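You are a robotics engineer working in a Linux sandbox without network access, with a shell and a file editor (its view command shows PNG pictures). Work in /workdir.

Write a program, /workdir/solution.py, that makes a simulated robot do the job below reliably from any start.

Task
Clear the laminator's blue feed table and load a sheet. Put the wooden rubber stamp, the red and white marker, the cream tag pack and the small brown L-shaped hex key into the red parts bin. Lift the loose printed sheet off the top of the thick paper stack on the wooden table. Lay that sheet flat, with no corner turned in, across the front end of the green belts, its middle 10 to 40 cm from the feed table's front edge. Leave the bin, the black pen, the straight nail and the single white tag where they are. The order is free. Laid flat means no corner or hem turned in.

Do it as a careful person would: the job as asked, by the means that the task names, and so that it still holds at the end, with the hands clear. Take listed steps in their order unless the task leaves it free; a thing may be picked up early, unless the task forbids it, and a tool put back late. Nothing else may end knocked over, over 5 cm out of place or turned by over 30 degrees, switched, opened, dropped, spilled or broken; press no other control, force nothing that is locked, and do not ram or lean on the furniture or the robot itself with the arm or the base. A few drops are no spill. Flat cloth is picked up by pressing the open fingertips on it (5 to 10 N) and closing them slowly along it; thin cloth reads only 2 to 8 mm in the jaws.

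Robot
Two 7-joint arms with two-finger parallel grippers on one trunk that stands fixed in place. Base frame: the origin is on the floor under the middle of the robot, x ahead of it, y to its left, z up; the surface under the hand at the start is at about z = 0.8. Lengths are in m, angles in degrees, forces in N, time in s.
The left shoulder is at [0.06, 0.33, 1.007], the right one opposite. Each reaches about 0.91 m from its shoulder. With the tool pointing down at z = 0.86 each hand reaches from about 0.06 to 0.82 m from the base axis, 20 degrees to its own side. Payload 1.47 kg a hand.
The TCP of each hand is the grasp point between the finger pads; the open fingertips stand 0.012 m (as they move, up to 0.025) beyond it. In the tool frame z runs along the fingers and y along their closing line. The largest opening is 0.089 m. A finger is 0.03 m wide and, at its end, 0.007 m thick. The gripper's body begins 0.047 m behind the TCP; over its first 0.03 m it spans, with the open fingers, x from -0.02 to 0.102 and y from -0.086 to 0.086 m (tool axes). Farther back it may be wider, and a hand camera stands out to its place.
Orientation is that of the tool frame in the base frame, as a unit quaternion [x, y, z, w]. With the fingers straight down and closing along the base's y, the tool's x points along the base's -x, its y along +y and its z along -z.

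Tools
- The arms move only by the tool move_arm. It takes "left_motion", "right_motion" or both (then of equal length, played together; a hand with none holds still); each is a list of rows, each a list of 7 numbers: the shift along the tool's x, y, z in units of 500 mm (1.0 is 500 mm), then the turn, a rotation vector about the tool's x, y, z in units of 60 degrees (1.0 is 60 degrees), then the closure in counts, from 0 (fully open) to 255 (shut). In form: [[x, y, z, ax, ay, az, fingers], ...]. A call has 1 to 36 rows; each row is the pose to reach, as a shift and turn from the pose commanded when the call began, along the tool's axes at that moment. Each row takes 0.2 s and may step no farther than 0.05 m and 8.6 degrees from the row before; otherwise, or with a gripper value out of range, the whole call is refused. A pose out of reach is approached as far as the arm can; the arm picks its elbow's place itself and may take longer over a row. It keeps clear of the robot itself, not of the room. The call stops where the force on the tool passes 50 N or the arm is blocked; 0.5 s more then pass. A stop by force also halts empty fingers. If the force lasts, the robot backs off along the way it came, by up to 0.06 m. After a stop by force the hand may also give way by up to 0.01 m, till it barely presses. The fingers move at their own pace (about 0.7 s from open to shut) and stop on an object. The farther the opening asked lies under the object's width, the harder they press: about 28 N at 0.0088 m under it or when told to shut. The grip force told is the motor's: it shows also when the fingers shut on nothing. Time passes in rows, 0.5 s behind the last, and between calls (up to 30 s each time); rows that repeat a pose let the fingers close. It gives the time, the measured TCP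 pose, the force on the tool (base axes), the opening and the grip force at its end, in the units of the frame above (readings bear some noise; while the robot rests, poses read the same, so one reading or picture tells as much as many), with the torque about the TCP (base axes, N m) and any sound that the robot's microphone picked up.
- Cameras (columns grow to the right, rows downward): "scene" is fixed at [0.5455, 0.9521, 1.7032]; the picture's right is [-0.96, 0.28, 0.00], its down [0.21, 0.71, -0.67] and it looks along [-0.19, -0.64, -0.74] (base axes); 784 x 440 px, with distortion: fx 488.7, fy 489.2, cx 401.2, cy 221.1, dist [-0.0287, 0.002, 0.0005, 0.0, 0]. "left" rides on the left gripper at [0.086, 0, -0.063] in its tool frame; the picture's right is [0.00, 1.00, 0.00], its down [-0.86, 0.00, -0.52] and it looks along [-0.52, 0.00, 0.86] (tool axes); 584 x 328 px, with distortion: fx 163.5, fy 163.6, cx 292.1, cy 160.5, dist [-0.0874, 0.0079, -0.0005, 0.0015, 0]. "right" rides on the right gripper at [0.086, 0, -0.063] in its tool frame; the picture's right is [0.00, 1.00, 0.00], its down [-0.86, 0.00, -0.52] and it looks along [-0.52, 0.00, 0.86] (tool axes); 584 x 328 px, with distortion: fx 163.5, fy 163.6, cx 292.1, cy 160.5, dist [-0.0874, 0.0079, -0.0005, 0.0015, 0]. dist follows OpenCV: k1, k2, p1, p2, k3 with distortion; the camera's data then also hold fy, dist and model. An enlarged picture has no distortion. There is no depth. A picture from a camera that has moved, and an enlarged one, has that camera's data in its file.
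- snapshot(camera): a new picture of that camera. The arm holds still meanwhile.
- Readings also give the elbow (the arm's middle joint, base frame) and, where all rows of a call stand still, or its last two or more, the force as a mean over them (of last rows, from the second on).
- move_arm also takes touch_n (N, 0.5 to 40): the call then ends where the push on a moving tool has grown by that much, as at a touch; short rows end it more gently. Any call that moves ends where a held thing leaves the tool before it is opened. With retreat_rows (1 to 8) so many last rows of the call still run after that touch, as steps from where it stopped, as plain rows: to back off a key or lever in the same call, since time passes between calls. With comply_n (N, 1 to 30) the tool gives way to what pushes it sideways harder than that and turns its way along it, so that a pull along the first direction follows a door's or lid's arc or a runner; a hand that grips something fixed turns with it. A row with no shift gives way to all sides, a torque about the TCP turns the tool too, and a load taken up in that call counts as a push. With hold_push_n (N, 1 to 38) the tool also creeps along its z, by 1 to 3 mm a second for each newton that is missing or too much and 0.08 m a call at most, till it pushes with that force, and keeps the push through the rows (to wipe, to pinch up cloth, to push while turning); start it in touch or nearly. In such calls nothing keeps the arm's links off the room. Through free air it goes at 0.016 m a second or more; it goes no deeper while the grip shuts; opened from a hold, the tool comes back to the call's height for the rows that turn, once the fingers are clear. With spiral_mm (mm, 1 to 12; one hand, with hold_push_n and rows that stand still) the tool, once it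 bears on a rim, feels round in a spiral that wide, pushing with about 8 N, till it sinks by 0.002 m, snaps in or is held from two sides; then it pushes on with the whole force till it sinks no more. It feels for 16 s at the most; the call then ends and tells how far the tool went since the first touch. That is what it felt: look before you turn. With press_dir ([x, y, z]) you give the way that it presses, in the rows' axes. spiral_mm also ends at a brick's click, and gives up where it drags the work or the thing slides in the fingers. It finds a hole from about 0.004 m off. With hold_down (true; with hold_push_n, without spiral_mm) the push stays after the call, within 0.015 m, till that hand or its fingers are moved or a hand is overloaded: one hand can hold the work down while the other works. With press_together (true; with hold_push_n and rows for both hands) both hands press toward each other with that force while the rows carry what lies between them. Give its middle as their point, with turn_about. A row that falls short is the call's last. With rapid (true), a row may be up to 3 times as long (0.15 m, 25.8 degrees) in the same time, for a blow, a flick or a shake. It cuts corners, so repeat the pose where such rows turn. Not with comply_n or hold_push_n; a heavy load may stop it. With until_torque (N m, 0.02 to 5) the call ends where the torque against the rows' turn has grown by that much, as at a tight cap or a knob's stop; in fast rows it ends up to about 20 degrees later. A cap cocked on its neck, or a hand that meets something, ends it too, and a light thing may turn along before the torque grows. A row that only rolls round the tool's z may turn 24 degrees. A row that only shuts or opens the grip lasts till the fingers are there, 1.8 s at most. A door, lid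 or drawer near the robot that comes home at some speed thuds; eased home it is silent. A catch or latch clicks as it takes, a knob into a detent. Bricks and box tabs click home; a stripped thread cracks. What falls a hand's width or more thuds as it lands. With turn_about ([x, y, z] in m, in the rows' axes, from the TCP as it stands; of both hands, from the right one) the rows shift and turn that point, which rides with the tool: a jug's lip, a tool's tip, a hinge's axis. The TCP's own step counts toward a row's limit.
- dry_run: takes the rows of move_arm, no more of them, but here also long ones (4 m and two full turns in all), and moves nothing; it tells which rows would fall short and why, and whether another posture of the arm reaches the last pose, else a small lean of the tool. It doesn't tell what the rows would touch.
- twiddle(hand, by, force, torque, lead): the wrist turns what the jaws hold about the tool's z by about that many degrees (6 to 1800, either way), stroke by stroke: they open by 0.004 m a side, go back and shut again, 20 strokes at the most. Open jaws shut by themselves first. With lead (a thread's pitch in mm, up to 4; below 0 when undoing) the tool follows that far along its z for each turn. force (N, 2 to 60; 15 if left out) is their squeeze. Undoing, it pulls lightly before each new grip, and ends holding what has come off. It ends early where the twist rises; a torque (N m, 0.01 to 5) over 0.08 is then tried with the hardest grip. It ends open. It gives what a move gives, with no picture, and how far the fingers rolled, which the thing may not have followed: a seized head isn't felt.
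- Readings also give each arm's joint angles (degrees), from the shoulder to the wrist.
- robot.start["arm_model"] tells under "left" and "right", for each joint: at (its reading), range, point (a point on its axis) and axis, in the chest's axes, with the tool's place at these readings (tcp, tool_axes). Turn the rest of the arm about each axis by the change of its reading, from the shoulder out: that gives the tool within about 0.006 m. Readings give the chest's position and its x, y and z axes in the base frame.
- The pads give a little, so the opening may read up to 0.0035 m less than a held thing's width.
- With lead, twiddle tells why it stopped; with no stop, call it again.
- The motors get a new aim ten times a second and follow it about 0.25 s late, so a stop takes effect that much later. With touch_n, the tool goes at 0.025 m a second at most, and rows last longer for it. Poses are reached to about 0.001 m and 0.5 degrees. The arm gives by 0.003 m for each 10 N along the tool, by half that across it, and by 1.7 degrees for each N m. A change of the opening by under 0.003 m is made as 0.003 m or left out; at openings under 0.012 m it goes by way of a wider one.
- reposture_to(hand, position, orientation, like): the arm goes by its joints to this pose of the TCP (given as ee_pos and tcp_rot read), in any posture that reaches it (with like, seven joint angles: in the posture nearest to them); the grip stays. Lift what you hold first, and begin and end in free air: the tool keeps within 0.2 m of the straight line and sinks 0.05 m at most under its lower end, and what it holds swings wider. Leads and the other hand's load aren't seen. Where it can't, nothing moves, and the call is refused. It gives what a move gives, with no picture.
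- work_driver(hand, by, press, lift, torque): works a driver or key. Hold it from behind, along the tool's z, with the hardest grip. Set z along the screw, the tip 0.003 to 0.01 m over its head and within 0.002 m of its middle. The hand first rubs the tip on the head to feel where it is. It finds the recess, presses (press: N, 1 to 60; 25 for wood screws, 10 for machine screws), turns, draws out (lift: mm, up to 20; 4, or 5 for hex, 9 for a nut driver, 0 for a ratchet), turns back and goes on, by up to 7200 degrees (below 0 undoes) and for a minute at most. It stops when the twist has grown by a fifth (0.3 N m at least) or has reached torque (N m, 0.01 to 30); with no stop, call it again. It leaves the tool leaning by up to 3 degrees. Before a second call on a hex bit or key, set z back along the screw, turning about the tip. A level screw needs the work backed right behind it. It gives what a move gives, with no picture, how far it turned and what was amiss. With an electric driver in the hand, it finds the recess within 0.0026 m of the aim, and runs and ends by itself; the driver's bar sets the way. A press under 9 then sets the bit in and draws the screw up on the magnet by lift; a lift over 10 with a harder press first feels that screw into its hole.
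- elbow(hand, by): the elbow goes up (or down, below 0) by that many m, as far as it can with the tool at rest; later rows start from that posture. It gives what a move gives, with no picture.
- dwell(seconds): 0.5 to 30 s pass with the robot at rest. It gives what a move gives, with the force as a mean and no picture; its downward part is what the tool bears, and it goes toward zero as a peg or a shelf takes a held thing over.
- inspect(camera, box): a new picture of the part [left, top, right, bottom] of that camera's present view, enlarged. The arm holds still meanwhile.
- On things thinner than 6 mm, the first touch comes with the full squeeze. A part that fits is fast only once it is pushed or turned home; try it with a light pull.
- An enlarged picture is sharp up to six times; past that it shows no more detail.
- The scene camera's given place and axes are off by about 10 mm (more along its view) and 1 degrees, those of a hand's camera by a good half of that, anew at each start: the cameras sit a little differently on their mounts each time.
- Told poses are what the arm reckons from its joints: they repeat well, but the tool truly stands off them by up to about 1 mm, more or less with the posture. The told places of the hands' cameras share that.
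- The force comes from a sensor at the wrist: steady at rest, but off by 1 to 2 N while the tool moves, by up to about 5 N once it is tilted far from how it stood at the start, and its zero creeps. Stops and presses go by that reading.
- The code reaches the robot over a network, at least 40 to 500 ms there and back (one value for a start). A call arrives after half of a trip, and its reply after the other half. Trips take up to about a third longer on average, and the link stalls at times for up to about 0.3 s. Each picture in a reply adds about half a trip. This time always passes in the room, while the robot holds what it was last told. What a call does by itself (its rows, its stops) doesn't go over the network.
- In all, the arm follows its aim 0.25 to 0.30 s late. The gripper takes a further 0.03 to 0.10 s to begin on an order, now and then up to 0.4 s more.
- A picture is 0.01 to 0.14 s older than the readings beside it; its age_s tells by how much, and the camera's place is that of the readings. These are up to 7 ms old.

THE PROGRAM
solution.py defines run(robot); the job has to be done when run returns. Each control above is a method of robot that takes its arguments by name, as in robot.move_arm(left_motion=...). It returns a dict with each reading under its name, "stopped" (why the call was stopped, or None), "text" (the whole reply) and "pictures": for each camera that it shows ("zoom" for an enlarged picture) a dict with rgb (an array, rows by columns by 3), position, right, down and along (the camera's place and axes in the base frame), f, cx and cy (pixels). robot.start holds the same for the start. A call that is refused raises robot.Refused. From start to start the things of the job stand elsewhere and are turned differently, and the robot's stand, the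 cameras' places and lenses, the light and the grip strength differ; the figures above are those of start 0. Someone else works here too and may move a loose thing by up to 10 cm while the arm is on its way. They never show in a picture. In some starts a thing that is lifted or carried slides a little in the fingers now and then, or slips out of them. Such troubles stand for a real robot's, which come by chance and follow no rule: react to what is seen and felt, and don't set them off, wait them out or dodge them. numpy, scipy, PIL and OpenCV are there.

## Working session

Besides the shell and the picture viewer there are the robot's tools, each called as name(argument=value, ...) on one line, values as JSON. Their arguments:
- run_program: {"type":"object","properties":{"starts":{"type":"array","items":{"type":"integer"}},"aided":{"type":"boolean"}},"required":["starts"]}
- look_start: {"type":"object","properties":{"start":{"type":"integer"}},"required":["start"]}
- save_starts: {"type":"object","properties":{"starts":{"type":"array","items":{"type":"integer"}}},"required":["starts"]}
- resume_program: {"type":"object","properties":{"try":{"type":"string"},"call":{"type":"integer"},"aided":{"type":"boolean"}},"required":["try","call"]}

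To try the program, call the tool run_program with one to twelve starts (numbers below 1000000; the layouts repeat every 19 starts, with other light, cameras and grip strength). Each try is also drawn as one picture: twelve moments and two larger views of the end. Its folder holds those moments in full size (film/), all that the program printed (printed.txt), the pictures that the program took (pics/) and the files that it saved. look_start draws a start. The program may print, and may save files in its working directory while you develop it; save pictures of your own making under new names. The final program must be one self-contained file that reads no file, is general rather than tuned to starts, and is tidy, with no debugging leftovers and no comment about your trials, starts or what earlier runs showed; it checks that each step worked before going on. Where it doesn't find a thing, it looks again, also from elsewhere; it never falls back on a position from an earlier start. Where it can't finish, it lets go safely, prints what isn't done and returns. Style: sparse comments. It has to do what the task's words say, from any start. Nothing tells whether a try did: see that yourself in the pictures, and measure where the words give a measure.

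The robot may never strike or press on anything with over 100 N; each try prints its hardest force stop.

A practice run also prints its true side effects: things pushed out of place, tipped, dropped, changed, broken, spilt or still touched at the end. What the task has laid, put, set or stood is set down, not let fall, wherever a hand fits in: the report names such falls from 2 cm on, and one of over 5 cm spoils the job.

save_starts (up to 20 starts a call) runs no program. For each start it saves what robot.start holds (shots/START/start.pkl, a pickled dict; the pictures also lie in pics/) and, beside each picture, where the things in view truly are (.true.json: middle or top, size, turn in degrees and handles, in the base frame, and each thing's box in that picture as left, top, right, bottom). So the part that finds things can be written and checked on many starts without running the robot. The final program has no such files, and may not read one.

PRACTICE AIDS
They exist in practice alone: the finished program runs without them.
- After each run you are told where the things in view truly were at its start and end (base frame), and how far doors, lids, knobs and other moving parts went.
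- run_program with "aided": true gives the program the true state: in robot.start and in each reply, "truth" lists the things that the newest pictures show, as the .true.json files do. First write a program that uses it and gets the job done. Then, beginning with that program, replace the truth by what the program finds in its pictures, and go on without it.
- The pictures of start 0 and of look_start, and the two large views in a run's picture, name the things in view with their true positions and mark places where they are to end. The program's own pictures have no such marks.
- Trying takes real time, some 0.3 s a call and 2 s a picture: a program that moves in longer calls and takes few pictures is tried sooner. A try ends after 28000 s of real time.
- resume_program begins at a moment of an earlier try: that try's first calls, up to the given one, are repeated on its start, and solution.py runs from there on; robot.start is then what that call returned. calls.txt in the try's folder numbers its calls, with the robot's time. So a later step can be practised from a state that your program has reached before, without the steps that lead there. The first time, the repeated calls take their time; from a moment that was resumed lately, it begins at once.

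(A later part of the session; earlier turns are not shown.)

```bash
cd /workdir && grep -v "stand\|key qual\|^plan hex" runs/018_start109/log.txt | sed -n '/====/,$p' | sed "s/array(//g; s/  */ /g" | cut -c1-240 | head -120
```

```text
==== set
survey {'tag pack': ('tag pack', [ 0.393 , 0.2201, 0.801 , -157.8683])), 'marker': ('marker', [ 0.6383, 0.1417, 0.801 , 89.1587])), 'hex key': ('hex key', [ 0.4561, 0.3847, 0.801 , -128.5002]))}
 stop left stopped in row 7 (left hand): the force on the tool changed by as much as was asked; the c [0.4382, 0.3612, 0.8292] [0.0, 0.0, 0.5] 0.0
 pressed [ 0.0008 -0. 0.0009] [ 0.0495 -0.0495 0. ] [0.0, 0.0, 0.5]
 drawn [-0.0005 0.0013 -0.0039] [-2.9, 2.4, 6.2]
survey {'tag pack': ('tag pack', [ 0.3941, 0.2209, 0.801 , -159.1139])), 'marker': ('marker', [ 0.6387, 0.1429, 0.801 , 89.1587])), 'hex key': ('hex key', [ 0.4567, 0.3852, 0.801 , -127.7427]))}
 stop left stopped in row 6 (left hand): the force on the tool changed by as much as was asked; the c [0.4385, 0.3607, 0.8295] [-0.1, 0.0, 0.5] 0.0
 pressed [ 0.0002 -0.0008 0.0012] [ 0.0495 -0.0495 0. ] [-0.1, 0.0, 0.5]
 drawn [-0.0005 0.0008 -0.0037] [-3.9, 4.0, 6.5]
survey {'tag pack': ('tag pack', [ 0.394 , 0.2204, 0.801 , 20.8861])), 'marker': ('marker', [ 0.6388, 0.1422, 0.801 , 89.1587])), 'hex key': ('hex key', [ 0.4571, 0.385 , 0.801 , -128.1636]))}
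close hex key [-0.8325 1.1482 0. 0.1909]
 stop left stopped in row 2 (left hand): the force on the tool changed by as much as was asked; the c [0.4569, 0.3854, 0.8428] [-0.8, 0.1, 1.0] 0.0327
 down [ 0.0007 -0.0007 0.0153] [-0.8, 0.1, 1.0]
Trying again: the fingers met something beside the hex key.
 bin [0.7302 0.1606 0.801 0. ] 0.7315510999721526
 in bin hex key None [0.7302 0.1606 0.805 0. ]
survey {'tag pack': ('tag pack', [ 0.3932, 0.2211, 0.801 , -158.4911])), 'marker': ('marker', [ 0.6386, 0.143 , 0.801 , 89.5585])), 'hex key': ('hex key', [ 0.4564, 0.3853, 0.801 , -127.1413]))}
close hex key [-0.7434 -1.6843 0. -0.3539]
 stop left stopped in row 2 (left hand): the force on the tool changed by as much as was asked; the c [0.4557, 0.3837, 0.8425] [-1.4, 0.1, 2.8] 0.0327
 down [0. 0.0001 0.015 ] [-1.4, 0.1, 2.8]
Trying again: the fingers met something beside the hex key.
 bin [0.7302 0.1606 0.801 0. ] 0.7653333333333333
 in bin hex key None [0.7302 0.1606 0.805 0. ]
survey {'tag pack': ('tag pack', [ 0.3935, 0.2212, 0.801 , -158.4911])), 'marker': ('marker', [ 0.6392, 0.143 , 0.801 , 89.1587])), 'hex key': ('hex key', [ 0.4564, 0.3854, 0.801 , -127.3333]))}
 stop left stopped in row 8 (left hand): the force on the tool changed by as much as was asked; the c [0.4382, 0.3612, 0.8295] [-0.2, 0.1, 0.4] 0.0
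 pressed [-0. -0.0003 0.0012] [ 0.0495 -0.0495 0. ] [-0.2, 0.1, 0.4]
 drawn [ 0.0002 0.0009 -0.0039] [-2.8, 2.5, 6.0]
survey {'tag pack': ('tag pack', [ 0.3935, 0.2207, 0.801 , -158.4911])), 'marker': ('marker', [ 0.6392, 0.1428, 0.801 , 89.131 ])), 'hex key': ('hex key', [ 0.457 , 0.3852, 0.801 , -127.9045]))}
close hex key [-0.9249 -1.369 0. 0.0787]
 stop left stopped in row 2 (left hand): the force on the tool changed by as much as was asked; the c [0.4561, 0.3831, 0.8425] [-0.9, -0.1, 1.8] 0.0327
 down [ 0. -0.0007 0.015 ] [-0.9, -0.1, 1.8]
Trying again: the fingers met something beside the hex key.
 bin [0.7302 0.1606 0.801 0. ] 0.7444476492644938
 in bin hex key None [0.7302 0.1606 0.805 0. ]
survey {'tag pack': ('tag pack', [ 0.3941, 0.2207, 0.801 , -157.8683])), 'marker': ('marker', [ 0.6388, 0.1428, 0.801 , 89.5863])), 'hex key': ('hex key', [ 0.4572, 0.385 , 0.801 , -128.1454]))}
plan marker [ 16. 29. -25. 8. 4. -50. 20. -5. 2.] [-48. 8. 12. 14.] 39.93
plan marker [ -2. 5. -3. 8. 20. -59. 1. 5. 1.] [-49. 6. 15. 23.] 39.3
 stop left stopped in row 12 (left hand): the force on the tool changed by as much as was asked; the [0.6302, 0.1439, 0.8407] [-0.1, 0.1, 0.2] 0.0
 pressed [ 0.0012 0.0011 -0.0016] [-0.07 0. 0. ] [-0.1, 0.1, 0.2]
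 short [0.559 0.1428 0.8407] [0.5621, 0.1423, 0.8236] [-12.6, 18.8, 32.4, 129.8, -106.5, 19.9, 25.1]
 drawn [ 0.0031 -0.0005 -0.0187] [4.2, 0.6, 6.3]
survey {'tag pack': ('tag pack', [ 0.3942, 0.2206, 0.801 , -158.4911])), 'marker': ('marker', [ 0.6281, 0.1422, 0.801 , 89.1587])), 'hex key': ('hex key', [ 0.4572, 0.385 , 0.801 , -127.9393]))}
plan marker [218. -2. -24. -4. 18. 120. 9. -2. 2.] [-41. 9. 18. 16.] 33.51
plan marker [-190. 6. -21. 8. 20. 121. 3. -8. 4.] [-38. 6. 16. 34.] 31.32
 stop left stopped in row 12 (left hand): the force on the tool changed by as much as was asked; the [0.6207, 0.1294, 0.8407] [-0.3, 0.2, -0.1] 0.0
 pressed [-0.0002 0.0002 -0.0016] [-0.0676 -0.0181 0. ] [-0.3, 0.2, -0.1]
 short [0.5533 0.1111 0.8407] [0.5566, 0.1123, 0.8236] [-34.0, 31.4, 59.6, 138.8, 29.1, -13.4, -153.4]
 drawn [ 0.0033 0.0012 -0.0187] [3.9, 0.8, 5.0]
survey {'tag pack': ('tag pack', [ 0.3941, 0.2209, 0.801 , -158.4911])), 'marker': ('marker', [ 0.6166, 0.1422, 0.801 , 90.4415])), 'hex key': ('hex key', [ 0.4571, 0.385 , 0.801 , -128.2808]))}
plan marker [196. 7. 1. 12. 21. 119. 1. -5. 1.] [-30. 7. 14. 33.] 24.82
plan marker [-217. 9. -1. 11. 20. 119. -1. -5. 2.] [-27. 7. 14. 29.] 22.61
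close marker [-0.5394 -0.121 0. 0.4276]
 short [0.616 0.1442 0.8797] [0.6193, 0.144, 0.8994] [0.7, 23.2, 17.4, 101.0, 1.2, 50.7, -73.1]
 stop left stopped in row 1 (left hand): the force on the tool changed by as much as was asked; the c [0.6211, 0.1439, 0.8988] [-1.9, 0.4, 1.5] 0.0275
 down [ 0.0051 -0.0003 0.0691] [-1.9, 0.4, 1.5]
Trying again: the fingers met something beside the marker.
 bin [0.7347 0.1595 0.801 0.2428] 0.716211661611055
 in bin marker None [0.7347 0.1595 0.805 0.2428]
survey {'tag pack': ('tag pack', [ 0.3937, 0.2202, 0.801 , -157.8683])), 'marker': ('marker', [ 0.6172, 0.1415, 0.801 , 90.4415])), 'hex key': ('hex key', [ 0.4573, 0.3852, 0.801 , -127.4996]))}
plan marker [-218. 8. -1. 13. 23. 120. -0. -6. 4.] [-26. 8. 12. 30.] 21.83
plan marker [-97. 11. -7. 8. 22. 122. 0. -4. 1.] [-23. 6. 14. 34.] 19.61
close marker [-0.9784 1.0122 0. 0.4276]
 short [0.6162 0.139 0.8801] [0.6198, 0.1368, 0.8958] [-13.9, 26.9, 34.7, 100.9, -6.6, 50.2, -68.3]
 stop left stopped in row 1 (left hand): the force on the tool changed by as much as was asked; the c [0.6206, 0.1369, 0.8957] [-2.3, 0.4, 1.7] 0.0281
 down [ 0.0044 -0.0021 0.0656] [-2.3, 0.4, 1.7]
Trying again: the fingers met something beside the marker.
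 bin [0.7382 0.1595 0.801 0.4856] 0.474094040131776
 in bin marker None [0.7382 0.1595 0.805 0.4856]
survey {'tag pack': ('tag pack', [ 0.3946, 0.2206, 0.801 , -157.2456])), 'marker': ('marker', [ 0.6177, 0.1418, 0.801 , 89.9861])), 'hex key': ('hex key', [ 0.4573, 0.3851, 0.801 , -126.94 ]))}
plan marker [-200. 8. -18. 8. 20. 122. 3. -6. 1.] [-23. 7. 16. 30.] 19.6
plan marker [225. 9. -16. 9. 21. 122. 2. -7. 1.] [-20. 7. 14. 32.] 17.38
 stop left stopped in row 11 (left hand): the force on the tool changed by as much as was asked; the [0.617, 0.123, 0.8429] [-0.3, -0.1, 1.0] 0.0
 pressed [ 0.0005 0. -0.0013] [-0.0495 -0.0495 0. ] [-0.3, -0.1, 1.0]
 short [0.567 0.0735 0.8429] [0.5698, 0.0764, 0.8261] [-21.2, 29.7, 45.9, 121.5, -34.9, 21.3, -86.5]
 drawn [ 0.0028 0.0029 -0.0181] [2.4, 4.7, 8.1]
survey {'tag pack': ('tag pack', [ 0.3947, 0.2207, 0.801 , -157.2456])), 'marker': ('marker', [ 0.6144, 0.1416, 0.801 , 90.869 ])), 'hex key': ('hex key', [ 0.4574, 0.3852, 0.801 , -127.6263]))}
plan marker [242. 11. -5. 8. 21. 122. -1. -3. 3.] [-20. 7. 15. 25.] 17.09
plan marker [-144. 9. 0. 9. 21. 121. -0. -3. 2.] [-17. 7. 15. 23.] 14.85
close marker [-0.0739 0.3898 0. 0.8552]
 stop left stopped in row 2 (left hand): the force on the tool passed its limit at 50 N (the readings [0.6144, 0.1448, 0.893] [-0.5, 0.3, 0.7] 0.0275
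 stop left stopped in row 1 (left hand): the force on the tool changed by as much as was asked; the c [0.6158, 0.1444, 0.8933] [-1.5, 0.7, 1.6] 0.0275
 down [ 0.0015 -0.0007 0.0637] [-1.5, 0.7, 1.6]
Trying again: the fingers met something beside the marker.
 bin [0.7401 0.16 0.801 0.4856] 0.5088852988691438
 in bin marker None [0.7401 0.16 0.805 0.4856]
survey {'tag pack': ('tag pack', [ 0.3949, 0.2202, 0.801 , -157.2456])), 'marker': ('marker', [ 0.6154, 0.1422, 0.801 , 89.9861])), 'hex key': ('hex key', [ 0.4582, 0.385 , 0.801 , -128.1155]))}
plan tag pack [-96. 16. -22. 1. 24. 137. 2. 1. 8.] [46. 9. 20. 37.] 0.37
close tag pack [ 5.9223 1.1459 -0. -0.6228]
 down [0. 0. 0.] [0.0, 0.3, 0.3]
 gripped [0. 0. 0.] 0.0392 [-0.7, 0.1, 1.1]
 lifted 0.0392 [-8.4, -31.8, 26.0, 144.2, 5.4, 52.9, 34.9] [-0.05, 0.2911, 1.2809]
 over bin 0.90234375 [-4.1, 42.0, 24.1, 61.1, -6.9, 65.3, -28.6] [0.293, 0.3249, 1.1931]
 stop left stopped in row 11 (left hand): the force on the tool changed by as much as was asked; the [0.7522, 0.172, 0.8424] [-0.8, 0.8, 1.3] 0.0392
 put [-0.0018 -0.0008 -0.0091] 0.0392 [-0.8, 0.8, 1.3]
 bin [0.7402 0.1597 0.801 0.7283] 0.4645390070921986
 in bin tag pack [ 0.7346 0.1867 0.805 137.7719] [ 0.7408 0.1842 0.805 137.1137]
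survey {'marker': ('marker', [ 0.6153, 0.1419, 0.801 , 90.4415])), 'hex key': ('hex key', [ 0.4582, 0.385 , 0.801 , -127.9696]))}
close hex key [-0.8124 1.3623 0. 0.2227]
 stop left stopped in row 2 (left hand): the force on the tool changed by as much as was asked; the c [0.4578, 0.3863, 0.8427] [-0.4, -0.1, 1.0] 0.0324
 down [ 0.0004 -0.0001 0.0152] [-0.4, -0.1, 1.0]
Trying again: the fingers met something beside the hex key.
 bin [0.7401 0.16 0.801 0.4856] 0.3916967509025271
 in bin hex key [ 0.6907 0.2033 0.805 -39.8388] [0.7401 0.16 0.805 0.4856]
survey {'marker': ('marker', [ 0.6151, 0.1414, 0.801 , 90.4415])), 'hex key': ('hex key', [ 0.4582, 0.385 , 0.801 , -128.1457]))}
 stop left stopped in row 7 (left hand): the force on the tool changed by as much as was asked; the c [0.4395, 0.3615, 0.8293] [0.0, 0.1, 0.4] 0.0
 pressed [-0.0001 0.0001 0.001 ] [ 0. -0.07 0. ] [0.0, 0.1, 0.4]
 drawn [ 0.0001 0.0002 -0.0025] [-1.6, 3.5, 8.8]
survey {'marker': ('marker', [ 0.6152, 0.1418, 0.801 , 90.869 ])), 'hex key': ('hex key', [ 0.4582, 0.385 , 0.801 , -128.1459]))}
close hex key [-0.8479 1.4362 0. 0.0005]
 stop left stopped in row 2 (left hand): the force on the tool changed by as much as was asked; the c [0.4577, 0.3861, 0.8427] [-0.7, 0.1, 1.3] 0.0327
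 down [ 0.0004 -0.0003 0.0152] [-0.7, 0.1, 1.3]
Trying again: the fingers met something beside the hex key.
 bin [0.7397 0.1595 0.801 0.7283] 0.45711759504862953
 in bin hex key None [0.7397 0.1595 0.805 0.7283]
survey {'marker': ('marker', [ 0.6151, 0.1415, 0.801 , 90.4415])), 'hex key': ('hex key', [ 0.4581, 0.3852, 0.801 , -127.9025]))}
close hex key [-0.8194 1.631 0. 0.0774]
 stop left stopped in row 2 (left hand): the force on the tool changed by as much as was asked; the c [0.458, 0.3869, 0.8428] [-0.6, 0.2, 1.5] 0.0332
 down [0.0008 0.0001 0.0153] [-0.6, 0.2, 1.5]
Trying again: the fingers met something beside the hex key.
 bin [0.7401 0.16 0.801 0.4856] 0.4338952972493345
```

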